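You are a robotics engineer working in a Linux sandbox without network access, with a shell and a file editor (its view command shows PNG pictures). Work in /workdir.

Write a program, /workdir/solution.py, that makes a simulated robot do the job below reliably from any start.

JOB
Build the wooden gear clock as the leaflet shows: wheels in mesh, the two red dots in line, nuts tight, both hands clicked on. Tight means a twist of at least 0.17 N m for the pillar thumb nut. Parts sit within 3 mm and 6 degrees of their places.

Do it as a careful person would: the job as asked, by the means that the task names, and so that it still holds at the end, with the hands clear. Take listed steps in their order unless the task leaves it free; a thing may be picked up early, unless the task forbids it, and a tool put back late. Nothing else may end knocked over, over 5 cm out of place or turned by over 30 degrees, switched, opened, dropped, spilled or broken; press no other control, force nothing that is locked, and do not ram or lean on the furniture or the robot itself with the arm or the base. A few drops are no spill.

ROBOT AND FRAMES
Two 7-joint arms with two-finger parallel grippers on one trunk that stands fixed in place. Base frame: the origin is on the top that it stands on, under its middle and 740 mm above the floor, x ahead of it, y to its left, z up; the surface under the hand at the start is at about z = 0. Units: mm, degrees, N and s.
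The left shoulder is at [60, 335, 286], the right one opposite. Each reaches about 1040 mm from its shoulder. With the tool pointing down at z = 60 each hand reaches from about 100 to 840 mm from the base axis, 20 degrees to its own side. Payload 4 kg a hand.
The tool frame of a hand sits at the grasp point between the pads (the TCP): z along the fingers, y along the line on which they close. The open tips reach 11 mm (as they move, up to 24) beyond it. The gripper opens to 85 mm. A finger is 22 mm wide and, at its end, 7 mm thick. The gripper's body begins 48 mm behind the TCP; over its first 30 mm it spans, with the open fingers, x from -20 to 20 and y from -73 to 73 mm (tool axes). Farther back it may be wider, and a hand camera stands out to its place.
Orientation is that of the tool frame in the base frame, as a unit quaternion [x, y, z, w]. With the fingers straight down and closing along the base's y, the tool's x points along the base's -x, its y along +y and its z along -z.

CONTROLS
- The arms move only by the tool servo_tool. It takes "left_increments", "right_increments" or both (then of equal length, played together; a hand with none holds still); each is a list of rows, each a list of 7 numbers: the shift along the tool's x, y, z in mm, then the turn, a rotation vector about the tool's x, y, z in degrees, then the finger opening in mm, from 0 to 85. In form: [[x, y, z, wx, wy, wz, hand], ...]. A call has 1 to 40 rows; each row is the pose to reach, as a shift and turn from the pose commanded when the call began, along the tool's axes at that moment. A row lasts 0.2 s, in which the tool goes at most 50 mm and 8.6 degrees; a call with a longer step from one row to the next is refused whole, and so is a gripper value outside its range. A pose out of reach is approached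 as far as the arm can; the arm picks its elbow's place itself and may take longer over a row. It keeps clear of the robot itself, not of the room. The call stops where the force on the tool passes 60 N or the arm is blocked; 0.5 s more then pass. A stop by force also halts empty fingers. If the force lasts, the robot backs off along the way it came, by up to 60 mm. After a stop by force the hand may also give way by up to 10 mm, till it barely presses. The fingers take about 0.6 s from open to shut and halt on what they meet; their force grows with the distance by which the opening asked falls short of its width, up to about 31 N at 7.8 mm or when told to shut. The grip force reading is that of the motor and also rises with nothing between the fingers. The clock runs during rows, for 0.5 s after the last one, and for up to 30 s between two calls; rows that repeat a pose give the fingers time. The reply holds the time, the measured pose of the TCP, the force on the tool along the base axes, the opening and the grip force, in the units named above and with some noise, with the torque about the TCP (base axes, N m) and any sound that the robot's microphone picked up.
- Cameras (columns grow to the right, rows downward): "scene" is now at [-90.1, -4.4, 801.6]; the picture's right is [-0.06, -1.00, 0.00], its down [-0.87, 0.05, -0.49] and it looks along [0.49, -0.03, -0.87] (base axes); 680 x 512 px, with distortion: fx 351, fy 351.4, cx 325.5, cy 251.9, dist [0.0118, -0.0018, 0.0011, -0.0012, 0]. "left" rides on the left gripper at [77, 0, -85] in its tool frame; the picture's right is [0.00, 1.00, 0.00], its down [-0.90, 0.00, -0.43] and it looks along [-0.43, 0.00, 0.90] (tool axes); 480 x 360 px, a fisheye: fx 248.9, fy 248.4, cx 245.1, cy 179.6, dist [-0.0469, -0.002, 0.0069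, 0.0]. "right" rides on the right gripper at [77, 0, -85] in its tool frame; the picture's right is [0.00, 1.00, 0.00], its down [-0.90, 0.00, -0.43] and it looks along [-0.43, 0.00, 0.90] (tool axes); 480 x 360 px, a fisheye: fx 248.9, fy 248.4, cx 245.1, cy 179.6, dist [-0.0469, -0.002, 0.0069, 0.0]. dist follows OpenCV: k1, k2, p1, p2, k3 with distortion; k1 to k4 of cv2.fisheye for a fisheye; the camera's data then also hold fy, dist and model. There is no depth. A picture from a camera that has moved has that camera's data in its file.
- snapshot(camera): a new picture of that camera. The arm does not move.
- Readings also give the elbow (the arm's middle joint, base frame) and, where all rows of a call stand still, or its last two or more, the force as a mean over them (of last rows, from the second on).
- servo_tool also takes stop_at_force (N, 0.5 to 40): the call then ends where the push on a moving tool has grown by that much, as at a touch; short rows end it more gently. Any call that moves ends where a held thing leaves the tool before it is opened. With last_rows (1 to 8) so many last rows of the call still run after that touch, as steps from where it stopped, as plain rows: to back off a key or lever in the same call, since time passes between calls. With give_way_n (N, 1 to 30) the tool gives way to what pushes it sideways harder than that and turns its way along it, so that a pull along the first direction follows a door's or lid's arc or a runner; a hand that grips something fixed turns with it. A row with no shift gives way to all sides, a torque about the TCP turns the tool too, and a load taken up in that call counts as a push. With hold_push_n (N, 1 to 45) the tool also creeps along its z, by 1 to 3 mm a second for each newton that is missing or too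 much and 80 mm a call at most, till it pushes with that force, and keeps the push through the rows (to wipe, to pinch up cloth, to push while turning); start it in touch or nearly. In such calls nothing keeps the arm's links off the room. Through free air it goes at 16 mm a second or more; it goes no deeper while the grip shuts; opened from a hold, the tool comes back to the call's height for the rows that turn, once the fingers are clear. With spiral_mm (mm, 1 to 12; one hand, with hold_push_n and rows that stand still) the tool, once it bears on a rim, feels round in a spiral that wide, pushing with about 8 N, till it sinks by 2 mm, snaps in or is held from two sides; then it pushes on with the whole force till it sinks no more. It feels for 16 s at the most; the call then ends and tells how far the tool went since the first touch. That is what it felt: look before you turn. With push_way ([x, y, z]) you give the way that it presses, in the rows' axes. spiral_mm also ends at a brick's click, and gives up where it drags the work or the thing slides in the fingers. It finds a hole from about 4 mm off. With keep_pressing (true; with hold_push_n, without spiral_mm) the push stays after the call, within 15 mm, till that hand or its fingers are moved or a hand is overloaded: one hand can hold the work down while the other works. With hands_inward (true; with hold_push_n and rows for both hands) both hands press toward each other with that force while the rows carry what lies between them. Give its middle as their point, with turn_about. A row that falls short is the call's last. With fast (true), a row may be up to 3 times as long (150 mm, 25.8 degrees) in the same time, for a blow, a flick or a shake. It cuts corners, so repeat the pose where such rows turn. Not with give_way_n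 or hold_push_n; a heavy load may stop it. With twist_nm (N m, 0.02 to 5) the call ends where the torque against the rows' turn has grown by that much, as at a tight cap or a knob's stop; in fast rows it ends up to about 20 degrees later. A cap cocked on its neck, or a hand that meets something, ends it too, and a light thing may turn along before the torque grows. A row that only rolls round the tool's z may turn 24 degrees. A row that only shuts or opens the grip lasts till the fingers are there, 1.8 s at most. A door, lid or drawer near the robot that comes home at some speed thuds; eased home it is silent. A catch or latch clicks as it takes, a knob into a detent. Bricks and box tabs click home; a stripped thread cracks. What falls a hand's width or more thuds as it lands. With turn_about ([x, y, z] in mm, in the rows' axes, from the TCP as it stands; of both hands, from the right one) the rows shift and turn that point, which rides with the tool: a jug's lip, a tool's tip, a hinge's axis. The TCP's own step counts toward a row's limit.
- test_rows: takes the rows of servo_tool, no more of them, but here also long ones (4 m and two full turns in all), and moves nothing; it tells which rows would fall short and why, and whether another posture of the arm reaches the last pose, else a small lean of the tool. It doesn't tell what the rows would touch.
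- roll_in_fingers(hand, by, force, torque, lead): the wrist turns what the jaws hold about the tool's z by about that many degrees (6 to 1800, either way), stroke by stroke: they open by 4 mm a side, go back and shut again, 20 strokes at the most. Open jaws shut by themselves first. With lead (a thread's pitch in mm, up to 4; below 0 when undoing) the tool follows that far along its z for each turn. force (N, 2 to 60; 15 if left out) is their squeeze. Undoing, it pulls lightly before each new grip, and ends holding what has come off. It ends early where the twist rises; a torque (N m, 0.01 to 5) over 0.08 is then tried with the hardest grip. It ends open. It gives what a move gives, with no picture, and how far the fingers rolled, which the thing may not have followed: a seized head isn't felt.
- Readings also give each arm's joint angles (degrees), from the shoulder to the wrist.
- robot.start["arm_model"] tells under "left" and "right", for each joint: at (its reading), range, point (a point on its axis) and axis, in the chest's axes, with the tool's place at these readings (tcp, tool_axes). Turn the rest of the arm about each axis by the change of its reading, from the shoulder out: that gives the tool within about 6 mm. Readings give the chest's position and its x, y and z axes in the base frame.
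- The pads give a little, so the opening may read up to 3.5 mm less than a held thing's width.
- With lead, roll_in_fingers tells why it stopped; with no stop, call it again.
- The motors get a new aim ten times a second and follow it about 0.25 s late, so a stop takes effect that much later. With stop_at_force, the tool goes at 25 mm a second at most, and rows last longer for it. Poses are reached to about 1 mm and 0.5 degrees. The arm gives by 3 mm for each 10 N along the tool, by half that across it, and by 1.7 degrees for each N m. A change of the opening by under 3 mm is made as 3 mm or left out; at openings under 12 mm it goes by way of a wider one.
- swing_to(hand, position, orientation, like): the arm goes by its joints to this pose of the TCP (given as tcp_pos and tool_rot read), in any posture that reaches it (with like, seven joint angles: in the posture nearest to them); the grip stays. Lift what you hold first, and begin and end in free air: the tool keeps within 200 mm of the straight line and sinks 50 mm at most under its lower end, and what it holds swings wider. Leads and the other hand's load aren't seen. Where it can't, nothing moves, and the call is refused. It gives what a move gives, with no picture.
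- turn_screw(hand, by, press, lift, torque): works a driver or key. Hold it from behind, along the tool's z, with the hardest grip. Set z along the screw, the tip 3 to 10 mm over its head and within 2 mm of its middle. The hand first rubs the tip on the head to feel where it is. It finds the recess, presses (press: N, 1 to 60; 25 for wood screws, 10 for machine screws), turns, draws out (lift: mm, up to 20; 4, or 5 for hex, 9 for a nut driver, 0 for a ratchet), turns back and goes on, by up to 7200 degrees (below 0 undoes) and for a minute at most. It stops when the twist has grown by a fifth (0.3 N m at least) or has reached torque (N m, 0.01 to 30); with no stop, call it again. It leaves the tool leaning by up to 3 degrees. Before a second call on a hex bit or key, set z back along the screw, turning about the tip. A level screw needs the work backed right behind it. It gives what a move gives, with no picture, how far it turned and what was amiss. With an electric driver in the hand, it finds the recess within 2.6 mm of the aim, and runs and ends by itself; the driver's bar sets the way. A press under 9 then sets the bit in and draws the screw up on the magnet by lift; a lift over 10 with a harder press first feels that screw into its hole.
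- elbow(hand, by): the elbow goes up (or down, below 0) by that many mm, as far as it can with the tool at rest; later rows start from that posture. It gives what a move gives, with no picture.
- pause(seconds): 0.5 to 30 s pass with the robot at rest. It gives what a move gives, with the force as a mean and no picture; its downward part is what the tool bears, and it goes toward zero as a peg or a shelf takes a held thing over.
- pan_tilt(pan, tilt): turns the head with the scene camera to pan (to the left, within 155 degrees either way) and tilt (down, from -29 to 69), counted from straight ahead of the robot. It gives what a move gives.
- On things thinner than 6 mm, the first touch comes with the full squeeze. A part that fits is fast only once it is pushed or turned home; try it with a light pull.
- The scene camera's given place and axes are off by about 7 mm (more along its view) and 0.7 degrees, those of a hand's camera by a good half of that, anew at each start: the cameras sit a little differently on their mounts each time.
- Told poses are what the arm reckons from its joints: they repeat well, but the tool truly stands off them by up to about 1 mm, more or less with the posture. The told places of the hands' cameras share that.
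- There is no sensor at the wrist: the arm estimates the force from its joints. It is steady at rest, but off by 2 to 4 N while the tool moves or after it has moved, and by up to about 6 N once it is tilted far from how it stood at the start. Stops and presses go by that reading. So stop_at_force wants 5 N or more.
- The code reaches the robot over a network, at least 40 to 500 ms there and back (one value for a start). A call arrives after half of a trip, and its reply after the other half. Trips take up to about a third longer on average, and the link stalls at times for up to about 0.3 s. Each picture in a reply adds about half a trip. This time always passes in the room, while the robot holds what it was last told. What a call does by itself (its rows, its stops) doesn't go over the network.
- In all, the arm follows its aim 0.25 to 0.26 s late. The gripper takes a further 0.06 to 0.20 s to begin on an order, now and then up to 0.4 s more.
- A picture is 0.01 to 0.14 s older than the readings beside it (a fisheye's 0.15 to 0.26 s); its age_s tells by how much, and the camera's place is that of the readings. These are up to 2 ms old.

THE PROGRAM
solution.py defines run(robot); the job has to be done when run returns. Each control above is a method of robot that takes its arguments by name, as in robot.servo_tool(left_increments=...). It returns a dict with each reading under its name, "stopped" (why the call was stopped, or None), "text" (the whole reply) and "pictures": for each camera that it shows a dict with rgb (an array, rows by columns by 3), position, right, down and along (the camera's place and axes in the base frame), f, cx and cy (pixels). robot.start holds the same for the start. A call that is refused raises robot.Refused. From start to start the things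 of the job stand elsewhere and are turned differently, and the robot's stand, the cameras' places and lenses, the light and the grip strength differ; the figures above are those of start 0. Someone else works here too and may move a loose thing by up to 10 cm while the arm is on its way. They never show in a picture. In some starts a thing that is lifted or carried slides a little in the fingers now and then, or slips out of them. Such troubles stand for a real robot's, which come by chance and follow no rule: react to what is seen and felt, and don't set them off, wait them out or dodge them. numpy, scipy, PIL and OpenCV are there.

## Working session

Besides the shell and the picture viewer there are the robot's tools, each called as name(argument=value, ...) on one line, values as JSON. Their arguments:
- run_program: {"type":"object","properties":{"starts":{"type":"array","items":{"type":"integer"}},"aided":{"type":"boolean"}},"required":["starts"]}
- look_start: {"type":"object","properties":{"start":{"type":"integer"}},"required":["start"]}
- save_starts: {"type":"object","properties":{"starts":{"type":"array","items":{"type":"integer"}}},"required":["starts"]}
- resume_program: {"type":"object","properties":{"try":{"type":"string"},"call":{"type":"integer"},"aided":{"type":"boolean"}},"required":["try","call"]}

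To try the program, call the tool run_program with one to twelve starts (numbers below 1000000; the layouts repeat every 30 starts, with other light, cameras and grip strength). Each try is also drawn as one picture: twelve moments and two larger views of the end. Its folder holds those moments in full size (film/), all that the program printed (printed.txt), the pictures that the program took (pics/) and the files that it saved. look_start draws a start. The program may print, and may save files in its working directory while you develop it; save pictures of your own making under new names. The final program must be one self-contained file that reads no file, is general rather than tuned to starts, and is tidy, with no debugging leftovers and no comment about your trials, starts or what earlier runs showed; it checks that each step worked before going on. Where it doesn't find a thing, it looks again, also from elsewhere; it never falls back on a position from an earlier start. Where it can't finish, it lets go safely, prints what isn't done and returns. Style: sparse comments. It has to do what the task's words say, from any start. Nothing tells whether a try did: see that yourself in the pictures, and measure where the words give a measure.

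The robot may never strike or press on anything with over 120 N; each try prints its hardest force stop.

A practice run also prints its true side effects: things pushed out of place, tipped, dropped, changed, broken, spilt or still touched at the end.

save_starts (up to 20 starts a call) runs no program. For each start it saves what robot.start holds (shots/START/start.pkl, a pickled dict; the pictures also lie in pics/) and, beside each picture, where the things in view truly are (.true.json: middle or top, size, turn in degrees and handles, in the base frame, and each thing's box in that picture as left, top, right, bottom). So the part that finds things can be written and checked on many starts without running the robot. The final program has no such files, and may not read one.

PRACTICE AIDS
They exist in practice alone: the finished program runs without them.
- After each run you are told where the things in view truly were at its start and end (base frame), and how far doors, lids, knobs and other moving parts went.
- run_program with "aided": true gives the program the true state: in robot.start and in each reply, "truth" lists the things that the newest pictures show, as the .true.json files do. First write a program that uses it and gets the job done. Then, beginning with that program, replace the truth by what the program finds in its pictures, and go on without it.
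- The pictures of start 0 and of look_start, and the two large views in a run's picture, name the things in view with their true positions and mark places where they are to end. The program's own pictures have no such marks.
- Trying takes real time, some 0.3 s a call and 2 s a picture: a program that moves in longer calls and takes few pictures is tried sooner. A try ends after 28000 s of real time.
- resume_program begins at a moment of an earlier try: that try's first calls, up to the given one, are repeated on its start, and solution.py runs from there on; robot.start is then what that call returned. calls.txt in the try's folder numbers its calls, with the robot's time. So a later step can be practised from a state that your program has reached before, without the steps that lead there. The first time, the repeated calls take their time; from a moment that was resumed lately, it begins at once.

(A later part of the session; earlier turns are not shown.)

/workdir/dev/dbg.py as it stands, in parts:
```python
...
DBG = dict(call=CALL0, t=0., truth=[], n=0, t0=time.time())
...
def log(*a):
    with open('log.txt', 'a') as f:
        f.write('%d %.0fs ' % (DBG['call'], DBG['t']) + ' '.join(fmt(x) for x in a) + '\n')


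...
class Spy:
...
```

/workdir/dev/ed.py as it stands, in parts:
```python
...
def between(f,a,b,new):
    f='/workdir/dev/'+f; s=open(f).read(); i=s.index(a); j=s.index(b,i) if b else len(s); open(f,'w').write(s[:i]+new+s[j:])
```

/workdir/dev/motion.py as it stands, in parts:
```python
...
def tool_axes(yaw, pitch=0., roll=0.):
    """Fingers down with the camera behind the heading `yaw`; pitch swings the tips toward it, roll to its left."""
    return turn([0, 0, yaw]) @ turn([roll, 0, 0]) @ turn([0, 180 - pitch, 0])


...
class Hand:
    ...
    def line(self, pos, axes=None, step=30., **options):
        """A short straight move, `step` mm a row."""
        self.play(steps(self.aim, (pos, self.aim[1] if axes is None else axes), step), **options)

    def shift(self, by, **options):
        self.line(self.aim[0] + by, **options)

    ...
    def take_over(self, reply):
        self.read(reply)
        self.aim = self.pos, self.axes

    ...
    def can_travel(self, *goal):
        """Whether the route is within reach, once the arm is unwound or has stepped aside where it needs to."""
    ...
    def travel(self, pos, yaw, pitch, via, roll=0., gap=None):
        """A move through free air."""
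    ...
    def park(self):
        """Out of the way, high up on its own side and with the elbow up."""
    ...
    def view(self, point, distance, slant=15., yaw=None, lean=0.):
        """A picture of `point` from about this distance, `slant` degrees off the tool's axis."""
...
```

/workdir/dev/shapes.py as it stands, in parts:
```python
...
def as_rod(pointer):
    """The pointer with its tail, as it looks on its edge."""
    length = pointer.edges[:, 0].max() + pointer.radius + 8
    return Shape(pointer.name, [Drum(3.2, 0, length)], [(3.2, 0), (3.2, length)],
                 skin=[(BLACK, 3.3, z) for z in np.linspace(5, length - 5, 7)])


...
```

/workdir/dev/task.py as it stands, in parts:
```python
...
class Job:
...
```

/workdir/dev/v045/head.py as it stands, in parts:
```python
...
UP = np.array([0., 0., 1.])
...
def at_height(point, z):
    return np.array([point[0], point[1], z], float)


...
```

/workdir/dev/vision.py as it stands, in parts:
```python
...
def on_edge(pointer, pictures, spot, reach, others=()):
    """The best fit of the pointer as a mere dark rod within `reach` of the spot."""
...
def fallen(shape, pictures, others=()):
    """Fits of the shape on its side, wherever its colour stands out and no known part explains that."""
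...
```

```bash
cd /workdir/dev; sed -n 430,850p task.py
```

```text
        """How hemmed in the part would still be after it has been dragged along this heading."""
        others, shape, shift = self.others(part), part.shape, heading(way) * DRAG
        grips = sorted(grips_on(part.moved(shift)), key=lambda grip: grip[0])[:12]
        room = max((self.room(pose, others) for _, pose in grips), default=8.)
        ground = part.middle + 1.5 * shift + lattice(max(shape.radius, shape.height / 2) + 5, 3)
        spine = part.point(np.outer([.1, .5, .9], UP * shape.height)) + 6 * UP
        blocked = any(other.distance(spine + share * shift).min() < 6 for other in others for share in (.4, 1))
        return (80 * clutter(part, ground, picture) + 3 * max(0., 8 - room) + 50 * blocked + 10 * self.drags.count(way)
                - 6 * abs(heading(way) @ part.axes[:, 2]))

    def drag(self, part, picture):
        """Draws a part that cannot be gripped toward open space, pressing on it with the shut finger tips."""
        others, shape = self.others(part), part.shape
        radius, z = shape.rims[0]
        top = part.point([0 if shape.tint else radius - 3, 0, z]) if part.stands else part.middle + UP * (shape.radius - 4)
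        ways = sorted(range(0, 360, 30), key=lambda way: self.crowding(part, way, picture))[:4]
        log('   ways', [(way, round(self.crowding(part, way, picture))) for way in ways])  #DBG
        hands, self.misses = sorted(self.hands, key=lambda hand: hand is not self.hand), 0
        for pitch, way, hand, swing in product((0, 16, -16, 32, -32), ways, hands, range(0, 360, 45)):
            yaw = hand.turned_for(top, way + swing)
            axes = tool_axes(yaw, pitch)
            start = top - axes @ [11 * np.sign(pitch), 0, tip_reach(0)]
            end = start + heading(way) * DRAG
            if all(hand.reaches(p, yaw, pitch) and self.room(Pose(p, axes, yaw), others, 0) > 1 for p in (start, end)):
                self.use(hand)
                if hand.can_travel(start, yaw, pitch, SAFE_HEIGHT):
                    log('drag', hand.side, way, yaw, pitch, start)  #DBG
                    self.drags.append(way)
                    hand.travel(start + 15 * UP, yaw, pitch, SAFE_HEIGHT, gap=0.)
                    hand.shift(-UP * (15 + shape.radius), step=1.5, stop_at_force=5)
                    hand.line(at_height(end, hand.aim[0][2]), step=2.5, hold_push_n=5, push_way=(-UP @ axes).tolist())
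                    log('dragged', hand.pos - end, hand.force, hand.stopped)  #DBG
                    self.let_go()
                    part, self.barred, self.failed_grips = part.moved(.7 * (end - start)), [], []
                    break
        self.loose.append(part)

    def check_grip(self, picture, fresh=False):
        """Follows how the part has rolled between the closing pads, and makes sure that it has not slid since."""
        hand, pictures = self.hand, [picture]
        part, wide = hand.load, hand.held.shape.radius > 40
        if not wide:
            offsets = np.arange(-12, 12.1, .5)
            scores = np.max([match(core(part), pictures, np.outer(offsets, hand.axes[:, 0]) + side * hand.axes[:, 1], .6)
                             for side in (-.7, 0, .7)], axis=0)
            near = np.where(abs(offsets) <= (4.5 if fresh else 1.5), scores, 0)
            log('   offset', offsets[scores.argmax()], scores.max(), near.max(), scores[24])  #DBG
            if scores.max() > max(.28, 1.4 * near.max()):
                show('held', picture, [part], prior=part); log('   slid', err(part))  #DBG
                raise Trouble('it has slid in the fingers')
            if fresh and part.shape.tint and near.max() > max(SURE, 1.15 * scores[offsets == 0][0]):
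                part = part.moved(offsets[near.argmax()] * hand.axes[:, 0])
        if part.shape.period and part.shape is not RING:
            part = spun(part, pictures, reach=24)
        fit = refine(part, pictures, (wide / 2, wide / 2, 0, wide, wide, 3), frame=hand.axes, reaches=(4, 3, 2, 1.5))
        log('in hand', hand.held.pos, (fit.pos - hand.load.pos) @ hand.axes, turn_vector(fit.axes @ hand.load.axes.T) @ hand.axes, fit.score, err(fit)); show('held', picture, [fit], prior=part)  #DBG
        if wide and fit.score < SURE:
            raise Trouble('it has slid in the fingers')
        hand.held = fit.within(hand.pos, hand.axes) if part.shape.period else part.within(hand.pos, hand.axes)

    def way_to(self, seat, height):
        """A tool pose that seats the held part, and to which the arm can travel at this height."""
        hand = self.hand
        for pose in self.placings(hand, hand.held, seat):
            if all(hand.can_travel(p, pose.yaw, pose.pitch, height) for p in (peek_place(pose, height), pose.pos)):
                return pose
        self.failed_grips.append((hand.side, self.way_back.yaw))
        raise OutOfReach('it cannot be seated as it lies in the fingers')

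    def carry(self, seat):
        """Brings the held part just over its seat or rest, with a look at the plate on the way; gives the pose there."""
        hand = self.hand
        for _ in range(3):
            height = carrying_height(hand.held)
            pose = self.way_to(seat, height)
            hand.travel(peek_place(pose, height), pose.yaw, pose.pitch, height)
            picture = hand.look()
            if seat.depth:
                self.check_grip(picture)
            if not self.track_plate(picture, [hand.load], seat.pos if seat.depth and seat.shape is not RING else None):
                self.find_plate([picture])
                continue
            pose = pose_for(hand.held, self.goal(seat), pose.yaw, seat.period)
            if not hand.reaches(pose.pos, pose.yaw, pose.pitch):
                continue
            over = pose.pos + UP * (seat.depth + 4 if seat.depth else 14)
            hand.line(at_height(over, max(over[2], height)), pose.axes)
            hand.line(over, pose.axes, step=10)
            if not seat.depth:
                return pose
            picture, plate = hand.look(), self.plate
            self.check_grip(picture)
            if self.track_plate(picture, [hand.load]) and apart(plate.pos, self.plate.pos) < 3:
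                self.plate = self.plate if seat.shape is RING else plate
                return pose_for(hand.held, self.goal(seat), pose.yaw, seat.period)
        raise Trouble('its seat cannot be made out')

    def insert(self, seat):
        """Lowers the held part onto its seat, and stirs it home where it catches."""
        def rise():
            log('   rise', hand.load.pos - goal.pos, hand.force, bool(hand.stopped))  #DBG
            return hand.load.pos[2] - goal.pos[2]

        hand, pose = self.hand, self.carry(seat)
        goal, self.wound = self.goal(seat), False
        hand.line(pose.pos + UP * (seat.depth + 3), pose.axes, step=5)
        hand.line(pose.pos - UP * 2.5, step=1.3, stop_at_force=6)
        first = rise()
        for radius in (1.2, 1.9, 2.6, 3.3):
            if (height := rise()) < max(min(2.5, seat.depth - 1.9), first - seat.depth + 1.1):
                return
            hand.stir(pose, 1.2 if height < seat.depth - 4 else radius, goal.pos, seat.period / 2 if seat.mate else 0)
        # A nut that seems a little high may have caught on its thread, and pulling it off would lift the clock.
        if rise() > (4.5 if seat.shape is NUT else seat.depth - 1.5) and not self.clicked:
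            raise Trouble('it does not go onto its seat')

    def set_down(self, rest):
        hand, pose = self.hand, self.carry(rest)
        hand.line(pose.pos - 8 * UP, step=1.2, stop_at_force=5)
        log('set down', hand.load.pos - self.goal(rest).pos, hand.force, bool(hand.stopped), pose.yaw, pose.pitch)  #DBG
        goal = self.goal(rest)
        self.loose.append(Part(goal.shape, goal.pos, goal.axes, 1., hand.held.oriented))
        self.last_seen = goal.middle
        self.let_go()

    def topple(self, toppling):
        """Stands the pointer on its tip and lets it tip over onto its other face."""
        hand = self.hand
        height = carrying_height(hand.held) + toppling.shape.edges[:, 0].max()
        pose = self.way_to(toppling, height)
        hand.travel(pose.pos + 14 * UP, pose.yaw, pose.pitch, height)
        hand.line(pose.pos - 8 * UP, step=1.2, stop_at_force=5)
        log('toppling', hand.pos - pose.pos, hand.force, bool(hand.stopped), pose.yaw, pose.pitch)  #DBG
        self.vain_presses, self.last_seen = 0, self.goal(toppling).pos
        self.let_go()

    def let_go(self):
        """Opens the fingers a little and draws them up."""
        hand = self.hand
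        if hand.opening < hand.gap + 3:
            hand.set_gap(min(85., hand.gap + SPARE))
        if hand.pos[2] < SAFE_HEIGHT + 8:
            hand.line(at_height(hand.aim[0], SAFE_HEIGHT + 12), step=12)

    def put_away(self):
        """Empties the hand: onto a rest, or else back where the part was taken from."""
        hand, pose, rests = self.hand, self.way_back, []
        if hand.held:
            taken = hand.held.carried(pose.pos, pose.axes)
            rests = self.rests(taken.shape) + ([] if taken.stands else self.turnings(taken.shape))
        for rest in rests:
            with suppress(Trouble):
                if hand.held and any(self.placings(hand, hand.held, rest)):
                    return self.set_down(rest)
        with suppress(Trouble):
            if hand.held:
                hand.travel(pose.pos + 20 * UP, pose.yaw, pose.pitch, carrying_height(hand.held), pose.roll)
                hand.line(pose.pos - 6 * UP, step=1.5, stop_at_force=6)
                self.loose.append(replace(hand.load, score=1.))
        self.last_seen = hand.pos
        self.let_go()

    def bring(self, seat):
        """Puts a part onto the seat, by way of a rest where it has to be gripped anew."""
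        for _ in range(6):
            part, picture = self.find(seat)
            if self.misses > 1 and (part.shape.tint or part.tilt < 20):
                self.drag(part, picture)
                continue
            try:
                target = self.take(part, seat, picture)
                if target.depth:
                    self.forget_sounds()
                    self.insert(seat)
                    self.last_seen = self.goal(seat).pos
                    return self.let_go()
                if self.upside_down and not target.stands:
                    self.topple(target)
                else:
                    self.set_down(target)
                if not seat.depth:
                    return
            except Trouble as trouble:  #DBG
                log('   oops', trouble)  #DBG
                self.put_away()  #DBG
                raise  #DBG
            except Trouble:
                self.put_away()
                raise
        raise Trouble('no grip on it suits its seat')

    # ------------------------------------------------------------ checking and fastening

    def seated(self, seat):
        """The part as it sits on its seat, or None; in doubt it is looked at from other sides."""
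        hand, shape, fits = self.hand, seat.shape, []
        angle = dict(distance=240, slant=12) if shape is RING else dict(distance=150, slant=30, lean=20 * (shape is NUT))
        for swing in (0, 70, -140):
            picture = hand.view(self.goal(seat).middle, yaw=hand.yaw + swing, **angle)
            if not self.track_plate(picture, [self.goal(seat)]):
                self.find_plate([picture])
                continue
            part = on_seat(self.goal(seat), picture)
            if shape is NUT and not self.wound and self.thread_left(part) < 2.5:
                # A nut that has slid down its stud unturned, or never tightens there, is upside down.
                part = replace(part.upended(), oriented=True)
            fits.append(part)
            log('seated?', part.pos - self.goal(seat).pos, part.tilt, wrap(part.spin - self.goal(seat).spin), part.score, err(part)); show('seated', picture, [part])  #DBG
            if part.score > SURE and self.is_home(part, seat):
                return part
        fits = sorted((fit for fit in fits if fit.score > .25), key=lambda fit: fit.pos[2])
        return fits[len(fits) // 2] if fits else None

    def thread_left(self, nut):
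        return nut.pos[2] - self.plate.pos[2] - RING_TOP

    def is_home(self, part, seat):
        goal = self.goal(seat)
        turned = seat.period == 360 and abs(wrap(part.spin - goal.spin)) > 6
        doubtful = seat.shape is RING and part.score < .62
        return part.pos[2] < goal.pos[2] + 3 and part.tilt < 3 and apart(part.pos, goal.pos) < 4 and not (turned or doubtful)

    def set_mesh(self, seat):
        """Chooses the wheel's turn so that its teeth drop between those of the pinion."""
        below = next(part for part in self.built if part.shape.drums is seat.mate.drums)
        for _ in range(3):
            pictures = [self.hand.view(self.goal(below).middle, 160, 8)]
            if self.track_plate(pictures[0]):
                break
            self.find_plate(pictures)
        pinion = refine(slide(core(self.goal(below)), pictures, 2, 1), pictures, (2, 2, 0, 0, 0, 0))
        pinion = refine(spun(replace(pinion, shape=seat.mate), pictures), pictures, (.3, .3, 0, 0, 0, 3))
        log('mate', pinion.spin, pinion.score); show('mate', pictures[0], [pinion])  #DBG
        toward = bearing(seat.pos - below.pos)
        phase = (toward + self.plate.spin - pinion.spin) / seat.mate.period
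        seat.axes = turn(UP * (toward + 180 - (.5 - phase) * seat.period))

    def reach_down(self, pos, gap):
        """Brings an upright hand to where its camera looks down on `pos`."""
        for hand in sorted(self.hands, key=lambda hand: hand is not self.hand):
            for way in (180, 150, 210, 120, 240):
                yaw = bearing(pos - hand.shoulder) + hand.sign * way
                peek = peek_place(Pose(pos, tool_axes(yaw), yaw), SAFE_HEIGHT + 10)
                if hand.reaches(pos, yaw, 0) and hand.reaches(peek, yaw, 0):
                    self.use(hand)
                    if hand.can_travel(peek, yaw, 0, SAFE_HEIGHT) and hand.can_travel(pos, yaw, 0, SAFE_HEIGHT):
                        return hand.travel(peek, yaw, 0, SAFE_HEIGHT, gap=gap)
        raise OutOfReach('neither hand can get over it')

    def screw_down(self, seat, nut):
        """Runs the nut down till just short of the ring, and goes on in slow strokes till it is tight."""
        width = NUT.grip[0]
        to_go = 360 * (self.thread_left(nut) - 2) if self.wound else THREAD - 45
        self.reach_down(at_height(nut.pos, RING_TOP + 4.5 + tip_reach(width)), width + SPARE)
        hand = self.hand
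        pictures = [hand.look()]
        nut = rated(refine(slide(nut, pictures, 4, 1), pictures, (2, 2, 0, 0, 0, 0)), pictures)
        log('nut', nut.pos, nut.score, err(nut)); show('nut', pictures[0], [nut])  #DBG
        if nut.score < .25:
            raise Trouble('it is no longer where it was')
        pos, tight = at_height(nut.pos, self.plate.pos[2] + RING_TOP + 4.5 + tip_reach(width)), False
        hand.line(at_height(pos, SAFE_HEIGHT))
        for _ in range(10):
            hand.line(pos, tool_axes(hand.yaw), step=4, gap=width + SPARE, stop_at_force=8)
            if hand.pos[2] > pos[2] + 4:
                break
            self.wound = True
            if to_go > 10:
                reply = self.robot.roll_in_fingers(hand=hand.side, by=min(540., to_go), force=15, torque=TIGHT, lead=1.)
                hand.take_over(reply)
                to_go -= reply['fingers rolled']
                log('rolled', reply['fingers rolled'], hand.pos - pos, hand.gap, hand.stopped, nut_truth(self.robot, hand))  #DBG
                if not hand.stopped:
                    continue
            if tight := self.tighten(pos, nut):
                break
        else:
            self.wound = False
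        self.let_go()
        nut = self.seated(seat)
        if not (tight and nut and self.thread_left(nut) < 3):
            raise Trouble('it has not screwed down tight')

    def tighten(self, pos, nut):
        """One slow stroke with the hardest grip; the nut is tight once its corners pry the jaws or the clock turns along."""
        hand, swings = self.hand, np.arange(-16., 4)
        yaws = bearing(pos - hand.shoulder) + hand.sign * 180 + np.arange(75., -76, -3)
        hand.travel(pos, yaws[0], 0, 0, gap=NUT.grip[0] + SPARE)
        if not self.track_plate(hand.look(), [nut]):
            self.let_go()
            raise Trouble('the clock is no longer where it was')
        hand.set_gap(0)
        narrowest, clock, tight = hand.gap, self.clock, False
        for step in yaws[:48].reshape(-1, 3):
            before = hand.gap
            hand.play([(pos, tool_axes(yaw)) for yaw in step])
            # A sudden jump of the jaws is a loose nut skipping round, not a tight one prying them.
            narrowest, pictures = hand.gap if hand.gap > before + 1.4 else min(narrowest, hand.gap), [hand.look()]
            swing = max(swings, key=lambda angle: match(clock.swung(pos, angle), pictures, blur=1., others=[nut])[0])
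            log('   wrench', step[-1] - yaws[0], hand.gap, swing, DBG['tq'].get(hand.side), nut_truth(None, hand))  #DBG
            if tight := hand.gap > narrowest + .9 or swing < -4:
                self.plate = self.plate.swung(pos, swing)
                break
        hand.set_gap(NUT.grip[0] + SPARE)
        return tight

    @property
    def clicked(self):
        return any(hand.clicked for hand in self.hands)

    def forget_sounds(self):
        for hand in self.hands:
            hand.sounds.clear()

    def click_on(self, seat, part):
        """Presses on the hub with the finger tips, harder and harder, until it snaps."""
        gap = 2 * seat.shape.rims[1][0] + 2.5
        top = part.pos[2] + seat.shape.height + tip_reach(gap)
        self.reach_down(at_height(part.pos, top), gap)
        hand = self.hand
        if not self.track_plate(hand.look(), [part]):
            raise Trouble('the clock is no longer where it was')
        pos = at_height(self.goal(seat).pos, top)
        hand.line(pos + 14 * UP)
        hand.line(pos + 3 * UP, step=3, stop_at_force=8)
        for force in (14, 24, 38):
            hand.shift(-UP * (6 + .35 * force), step=1, stop_at_force=force)
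            log('pressed', force, hand.pos - pos, hand.force, bool(hand.stopped), hand.sounds)  #DBG
            hand.line(at_height(hand.aim[0], top + 2))
            if self.clicked:
                break
        self.let_go()
        if not self.clicked:
            self.vain_presses += 1
            raise Trouble('it has not clicked on')

    # ------------------------------------------------------------ the steps

    def attempt(self, seat):
        if not seat.depth:
            return self.bring(seat)
        part = None if self.last_seen is None else self.seated(seat)
        if self.upside_down or not (part and self.is_home(part, seat)):
            self.loose += [replace(part, score=1.)] if part else []
            if seat.mate:
                self.set_mesh(seat)
            self.bring(seat)
            part = self.seated(seat)
        if not part:
            raise Trouble('it has not stayed on its seat')
        if not self.is_home(part, seat):
            raise Trouble('it has not gone home')
        if seat.shape is NUT:
            self.screw_down(seat, part)
        elif seat.shape in POINTERS and not self.clicked:
            self.click_on(seat, part)
        z = RING_TOP if seat.shape is NUT else seat.pos[2] - (seat.shape in POINTERS)
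        self.built.append(upright(seat.shape, at_height(seat.pos, z), part.spin - self.plate.spin))

    def fit(self, seat):
        self.failed_grips, self.barred, self.drags = [], [], []
        self.misses, self.vain_presses, self.last_seen = 0, 0, None
        self.forget_sounds()
        checkpoint(self)  #DBG
        patience = ATTEMPTS
        patience = MAX_TRIES  #DBG
        while True:
            try:
                return self.attempt(seat)
            except Trouble as trouble:
                log('TROUBLE', seat.shape.name, trouble)  #DBG
                patience -= 3 if isinstance(trouble, Missing) else 1
                if patience <= 0:
                    raise Trouble(f'{seat.shape.name}: {trouble}') from None
                if isinstance(trouble, OutOfReach):
                    with suppress(Trouble, self.robot.Refused):
                        self.hand.park()

    def check_hour_wheel(self):
        """Where the wheel has left its arbor, lays it aside, so that it and the cannon pinion are fitted anew."""
        goal = self.goal(HOUR_SEAT)
        pictures = [self.hand.view(goal.middle, 190, 8)]
        wheel = settle(replace(slide(core(goal), pictures, 36, 1.5), shape=HOUR_WHEEL), pictures)
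        log('hour wheel', wheel.pos - goal.pos, wheel.score)  #DBG
        if wheel.score > PLAIN and apart(wheel.pos, goal.pos) > 10:
            self.built = [part for part in self.built if part.shape not in (CANNON, HOUR_WHEEL)]
            self.todo[:0] = replace(CANNON_SEAT, period=CANNON.period, mate=MINUTE_GEAR), HOUR_SEAT
            self.loose.append(wheel)
            self.fit(max(self.rests(HOUR_WHEEL), key=lambda rest: apart(self.goal(rest).pos, wheel.pos)))
            self.loose.append(replace(upright(CANNON, wheel.pos + CANNON_SEAT.pos - HOUR_SEAT.pos), score=PLAIN))

    def build(self):
        while self.todo:
            if self.todo[0].shape is SHORT_HAND:
                with suppress(OutOfReach):
                    self.check_hour_wheel()
            self.fit(self.todo[0])
            log('DONE', self.todo[0].shape.name)  #DBG
            self.todo.pop(0)


def run(robot):
    robot = Spy(robot)  #DBG
    job = Job(robot)
    try:
        if not restore(job):  #DBG
            job.survey()
        job.build()
    except (Trouble, robot.Refused) as trouble:
        print(f'Stopped. {trouble}.')
    for move_clear in (job.put_away, *[hand.park for hand in job.hands]):
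        try:
            move_clear()
        except (Trouble, robot.Refused) as trouble:
            print(f'Could not move clear: {trouble}.')
    if job.todo:
        print('Not fitted:', ', '.join(seat.shape.name for seat in job.todo) + '.')
    else:
        print('The clock is built.')
```

```bash
cd /workdir/dev; cat x3.py; cat mk.py; cat ed.py; cat /workdir/runs/045_start221/printed.txt | head; cat /workdir/runs/047_start221/printed.txt | head -40; head -12 /workdir/runs/045_start221/calls.txt | cut -c1-200
```

```text
def run(robot):
    robot = Spy(robot); job = Job(robot); DBG['job'] = job
    L, R = job.hands
    R.parked = False; R.travel(np.array([200., -230, 200]), -90, 0, 200); R.shift(UP * 160)
    R.take_over(robot.swing_to(hand='right', position=[330., -470, 360], orientation=Rotation.from_matrix(tool_axes(-90)).as_quat().tolist(), like=[-25, 5, 0, 95, 0, 80, 115]))
    log('right', R.joints)
    def tell(tag, poses):
        t = robot.robot.test_rows(left_increments=L.rows(poses[::-math.ceil(len(poses) / 40)][::-1]))['text']
        log(tag, len(poses), t[t.find('fall short'):][:260].replace('\n', ' ') if 'fall short' in t else 'ok')
    for pos, yaw in (([161.2, -211.9, 122], 90.3), ([187.2, -299.3, 122], 180.3), ([163.6, -299.3, 62], 157.5)):
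        try: L.travel(np.array(pos), yaw, 0, 122, gap=31)
        except Trouble as t: log('trouble', t)
        log('at', L.pos, L.joints)
    L.line(np.array([163.4, -299.6, 36.])); L.shift(UP * 20)
    log('at', L.pos, L.joints)
    for z in (90, 110, 122, 127, 135, 160, 250, 360): tell('up %d' % z, steps(L.aim, (at_height(L.pos, z), L.aim[1]), 30))
    for way in range(0, 360, 45): tell('side %d' % way, steps(L.aim, (L.pos + heading(way) * 40, L.aim[1]), 10))
    for via in (122, 127):
        for yaw in (90, 150, 200): tell('route %d %d' % (via, yaw), L.route(np.array([229., 62, 127]), yaw, 0, via))
    L.line(at_height(L.aim[0], 134), step=12); log('at', L.pos, L.joints, L.stopped)
    for way in range(0, 360, 45): tell('side %d' % way, steps(L.aim, (L.pos + heading(way) * 40, L.aim[1]), 10))
    for yaw in (90, 150, 200): tell('route %d' % yaw, L.route(np.array([229., 62, 127]), yaw, 0, 122))
    L.shift(UP * 226); log('at', L.pos, L.joints, L.stopped)
# usage: mk.py [final] [stop=N] [tries=N] [resume=RUN:STEP]
import sys, glob, re, ast, os
os.chdir('/workdir/dev')
o = dict(a.split('=') if '=' in a else (a, 1) for a in sys.argv[1:])
src = [open(f + '.py').read().strip('\n') for f in ('head', 'shapes', 'vision', 'motion', 'grips', 'task')]
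text = '\n\n\n'.join(src) + '\n'
if 'final' in o:
    text = text.replace("        if not restore(job):  #DBG\n            job.survey()", "        job.survey()")
    text = ''.join(l for l in text.splitlines(True) if '#DBG' not in l)
else:
    state, call = None, 0
    if 'resume' in o:
        run, step = o['resume'].split(':')
        d = sorted(glob.glob(f'../runs/{run}*'))[0]
        for l in open(d + '/states.txt'):
            c, s = l.split(' ', 1); s = ast.literal_eval(s)
            if s['done'] == int(step): state, call = s, int(c)
        print('resume', os.path.basename(d), 'call', call)
    mids = {}
    for item in o['mid'].split(',') if 'mid' in o else ():
        run, at = item.split(':'); at = int(at)
        d = sorted(glob.glob(f'../runs/{run}*'))[0]
        s = [ast.literal_eval(l.split(' ', 1)[1]) for l in open(d + '/states.txt') if int(l.split()[0]) <= at][-1]
        lines = [l.split() for l in open(d + '/log.txt') if int(l.split()[0]) <= at]
        side = [l[3] for l in lines if l[2] == 'grip'][-1]
        place = [float(v) for v in re.search(r'\[(.*?)\]', ' '.join([l for l in lines if l[2] == 'inspected'][-1])).group(1).split()]
        s['hand'] = int(side == 'right'); s['parked'] = [side == 'right', side == 'left']; s['call'] = at
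        s['origins'] = {p[0]: p[1] for p in ast.literal_eval(open(d + '/states.txt').readline().split(' ', 1)[1])['loose']}
        s['loose'] = [p for p in s['loose'] if sum((a - b) ** 2 for a, b in zip(p[1], place)) > 100]
        mids[[float(l.split()[1]) for l in open(d + '/calls.txt') if l.split()[0] == str(at)][0]] = s
    if 'fmid' in o: mids.update(ast.literal_eval(open('fmids.txt').read()))
    text += f"\n\nMIDS = {mids!r}"
    text += f"\n\nSTATE, CALL0, STOP_AT, MAX_TRIES, DROPS, SEED = {state!r}, {call}, {o.get('stop', 99)}, {o.get('tries', 8)}, {o.get('drops', 0)}, {1 if state or mids or 'exp' in o else 0}\n" + open('dbg.py').read()
if 'exp' in o: text += open(o['exp']).read()
compile(text, 'solution.py', 'exec')
open('../solution.py', 'w').write(text)
print(len(text.splitlines()), 'lines')
def sub(f,a,b,n=1):
    f='/workdir/dev/'+f; s=open(f).read(); assert s.count(a)>=1,(f,a); assert n==0 or s.count(a)==1,('many',f,a); open(f,'w').write(s.replace(a,b))
def between(f,a,b,new):
    f='/workdir/dev/'+f; s=open(f).read(); i=s.index(a); j=s.index(b,i) if b else len(s); open(f,'w').write(s[:i]+new+s[j:])
Stopped. thumb nut: the left arm cannot look at [229.  62.  72.].
Not fitted: thumb nut, short hand, long hand.
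1 0.2 s test_rows
2 3.8 s servo_tool
3 4.1 s test_rows
4 7.7 s servo_tool
5 8.0 s test_rows
6 9.7 s servo_tool
7 11.1 s pause
8 11.4 s snapshot
9 11.9 s test_rows
10 13.9 s servo_tool
11 15.2 s pause
12 15.6 s snapshot
```

```bash
cd /workdir/dev; cp shapes.py bak/shapes_rod.py; cp vision.py bak/vision_rod.py
cat > e19.py <<'E'
from ed import *
between('shapes.py', 'def as_rod(pointer):', 'def either_way_up', '')
between('vision.py', 'def on_edge(pointer', 'def fallen(', '')
E
python3 e19.py
cat > x3.py <<'E'


def run(robot):
    robot = Spy(robot); job = Job(robot); DBG['job'] = job
    L, R = job.hands
    R.parked = False; R.travel(np.array([200., -230, 200]), -90, 0, 200); R.shift(UP * 160)
    R.take_over(robot.swing_to(hand='right', position=[330., -470, 360], orientation=Rotation.from_matrix(tool_axes(-90)).as_quat().tolist(), like=[-25, 5, 0, 95, 0, 80, 115]))
    log('right', R.joints)
    def go():
        for pos, yaw in (([161.2, -211.9, 122], 90.3), ([187.2, -299.3, 122], 180.3), ([163.6, -299.3, 62], 157.5)):
            try: L.travel(np.array(pos), yaw, 0, 122, gap=31)
            except Trouble as t: log('trouble', t)
            log('at', L.pos, L.joints)
        L.line(np.array([163.4, -299.6, 36.])); L.shift(UP * 20)
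        log('at', L.pos, L.joints)
    go()
    ok = L.can_travel(np.array([229., 62, 127]), 150, 0, 127); log('can', ok, L.pos)
    if ok: L.travel(np.array([229., 62, 127]), 150, 0, 127); log('at', L.pos, L.joints)
    go()
    L.line(at_height(L.aim[0], 134), step=12); log('at', L.pos, L.joints, L.stopped)
    try: L.view(np.array([229., 62, 72]), 150, 30); log('viewed', L.pos)
    except Trouble as t: log('trouble', t)
    go()
    L.line(at_height(L.aim[0], 134), step=12); log('at', L.pos, L.joints, L.stopped)
    L.park(); log('parked', L.pos, L.joints)
E
python3 mk.py exp=x3.py
```

```text
2171 lines
```

resume_program(try="045_start221", call=4)

```text
start 221: the program ran to its end; ended at 73 s after 34 calls; force stops 0; side effects: none; picture: runs/048_start221/film.png
truly, at the start (base frame, mm): walnut back plate middle [323.0, 82.0, 35.0], turned -89.0 degrees; brass arbor pin middle [313.0, 262.0, 30.0], turned 151.0 degrees; cannon pinion middle [409.0, 289.0, 44.0], turned -84.0 degrees; minute wheel middle [287.0, 388.0, 30.0], turned -84.0 degrees; hour wheel middle [408.0, 400.0, 38.0], turned -84.0 degrees; chapter ring middle [403.0, -175.0, 23.0], turned -90.0 degrees; ring pillar middle [248.0, -75.0, 27.0], turned -90.0 degrees; ring pillar middle [268.0, -151.0, 24.0], turned 151.0 degrees; ring pillar middle [248.0, -235.0, 27.0], turned -90.0 degrees; pillar thumb nut middle [248.0, -115.0, 21.0], turned -90.0 degrees; pillar thumb nut middle [248.0, -195.0, 21.0], turned -90.0 degrees; pillar thumb nut middle [189.0, -248.0, 6.0], turned 87.0 degrees; short black pointer middle [388.0, -149.0, 23.0], turned -90.0 degrees; long black pointer middle [404.0, -201.0, 23.0], turned -90.0 degrees; chapter ring board middle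 [363.0, -175.0, 12.0], turned -90.0 degrees; gear clock leaflet middle [624.0, 67.0, 133.0], turned -88.0 degrees
truly, at the end (base frame, mm): walnut back plate middle [323.0, 82.0, 35.0], turned -89.0 degrees; brass arbor pin middle [313.0, 262.0, 30.0], turned 151.0 degrees; cannon pinion middle [409.0, 289.0, 44.0], turned -84.0 degrees; minute wheel middle [287.0, 388.0, 30.0], turned -84.0 degrees; hour wheel middle [408.0, 400.0, 38.0], turned -84.0 degrees; chapter ring middle [403.0, -175.0, 23.0], turned -90.0 degrees; ring pillar middle [248.0, -75.0, 27.0], turned -90.0 degrees; ring pillar middle [268.0, -151.0, 24.0], turned 151.0 degrees; ring pillar middle [248.0, -235.0, 27.0], turned -90.0 degrees; pillar thumb nut middle [248.0, -115.0, 21.0], turned -90.0 degrees; pillar thumb nut middle [248.0, -195.0, 21.0], turned -90.0 degrees; pillar thumb nut middle [189.0, -248.0, 6.0], turned 87.0 degrees; short black pointer middle [388.0, -149.0, 23.0], turned -90.0 degrees; long black pointer middle [404.0, -201.0, 23.0], turned -90.0 degrees; wheel rack middle [353.0, 349.0, 13.0], turned -84.0 degrees; green cloth middle [232.0, 729.0, 17.0], its own corners [[191.0, 844.0, 1.0], [220.0, 752.0, 1.0], [348.0, 633.0, 1.0], [167.0, 692.0, 1.0]], 25% lying open
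```

```bash
cd /workdir/dev; cat /workdir/runs/048_start221/printed.txt | cut -c1-250; ls /workdir/runs/048_start221; cat /workdir/runs/048_start221/log.txt 2>/dev/null | cut -c1-250
```

```text
calls.txt
film
film.png
log.txt
pics
printed.txt
solution.py
0 0s seed 1
3 15s right [-31.3 -0.90 -3.20 97.7 -0.30 83.3 118.1]
4 21s at [162.2 -212.2 121.4] [58.1 49.4 -40.5 78.1 32.6 64.4 -12.9]
5 24s at [188.2 -299.4 121.6] [71.4 56.3 -18.4 52.6 15.9 73.2 -87.1]
6 26s at [163.5 -298.8 60.7] [71.9 60.0 -21.4 57.6 20.3 65.8 -69.4]
8 28s at [163.8 -299.3 56.1] [72.0 60.3 -21.0 57.8 20.0 65.2 -69.3]
9 28s    ~ (row 2: the arm would meet the other arm; short by 4.0 mm and 0.0 degr
10 28s    aside left [163.6 -299.5 56.0] 0
12 31s can True [216.4 -282.0 95.7]
13 34s at [229.5 62.5 126.3] [33.0 20.8 -30.9 124.6 17.1 38.5 -45.5]
14 37s at [161.6 -212.3 122.0] [58.1 49.4 -40.6 78.0 32.8 64.6 -13.1]
15 40s at [188.2 -298.7 122.0] [71.1 56.1 -18.6 53.2 15.8 72.8 -86.8]
16 43s at [163.8 -299.4 62.0] [66.8 62.7 -35.5 57.4 33.6 68.8 -75.9]
18 45s at [163.1 -299.2 55.5] [66.5 63.3 -36.2 57.7 34.5 68.3 -76.5]
19 47s at [163.4 -299.5 117.3] [66.9 59.1 -36.8 54.3 32.2 75.0 -74.6] None
23 52s viewed [229.7 61.5 121.7]
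24 55s at [160.8 -211.8 121.1] [53.0 54.8 -54.6 77.6 44.9 70.5 -21.1]
25 58s at [187.9 -299.7 121.5] [66.1 59.0 -33.9 52.2 29.5 75.8 -93.7]
26 60s at [164.0 -299.2 61.3] [66.2 63.1 -37.3 57.6 35.4 69.1 -77.2]
28 62s at [163.7 -299.5 56.2] [66.3 63.3 -36.6 57.9 35.0 68.2 -77.1]
29 64s at [164.1 -299.4 118.3] [66.2 59.5 -39.0 54.4 34.1 75.4 -75.9] None
30 64s    ~ (row 1: the arm would meet the other arm; short by 41.0 mm and 0.0 deg
31 64s    aside left [164.1 -299.4 118.3] 0
34 73s parked [331.7 469.3 359.7] [-79.2 51.3 -123.3 96.3 44.2 111.2 52.2]
```

```bash
cd /workdir/dev; python3 mk.py final; python3 lint.py; mkdir -p v049; cp head.py shapes.py vision.py motion.py grips.py task.py v049/; cp ../solution.py v049/final.py; diff v045/final.py v049/final.py; grep -n "DBG\|log(" ../solution.py | grep -v "np.log\|math.log" | head
```

```text
1940 lines
unused local ends in spokes
unused local x in joined
unused local y in joined
unused local z in joined
unused local gap in grey
unused local now in misses
unused local plain in standing
unused local start in rows
unused local axes in rows
unused local attempt in travel
unused local size in box_points
unused local low in clearance
unused local swings in closing_lines
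unused local gap in finger_tips
unused param part in others
unused local others in take_stock
unused local radius in rests
unused local z in rests
unused local period in rests
unused def run
unused def __post_init__
unused name run
unknown attrs set()
max line 131
886c886
<         """Whether the route is within reach, once the shoulder joints are unwound where they are near their ends."""
---
>         """Whether the route is within reach, once the arm is unwound or has stepped aside where it needs to."""
890c890,892
<         if wound < 100:
---
>         if wound >= 100:
>             self.park()
>         elif not self.step_aside():
892d893
<         self.park()
894a896,907
>     def step_aside(self):
>         """Moves away from the foot of the other arm, which bars the way up; False if there is no need or no way."""
>         pos, axes = self.aim
>         foot, low = self.shoulder * [1, -1, 1], at_height(pos, max(pos[2], 95))
>         for swing in (0, 40, -40, 80, -80) if apart(pos, foot) < 145 else ():
>             aside = low + 55 * heading(bearing(pos - foot) + swing)
>             poses = steps(self.aim, (low, axes), 20) + steps((low, axes), (aside, axes), 20)
>             if self.rehearse(poses + steps(poses[-1], (aside + 60 * UP, axes), 30)):
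>                 self.play(poses)
>                 return True
>         return False
> 
923a937
>             self.step_aside()
1885a1900,1902
>                 if isinstance(trouble, OutOfReach):
>                     with suppress(Trouble, self.robot.Refused):
>                         self.hand.park()
219:# Ranges of log(red / green), log(green / blue) and log brightness against the picture's median.
```

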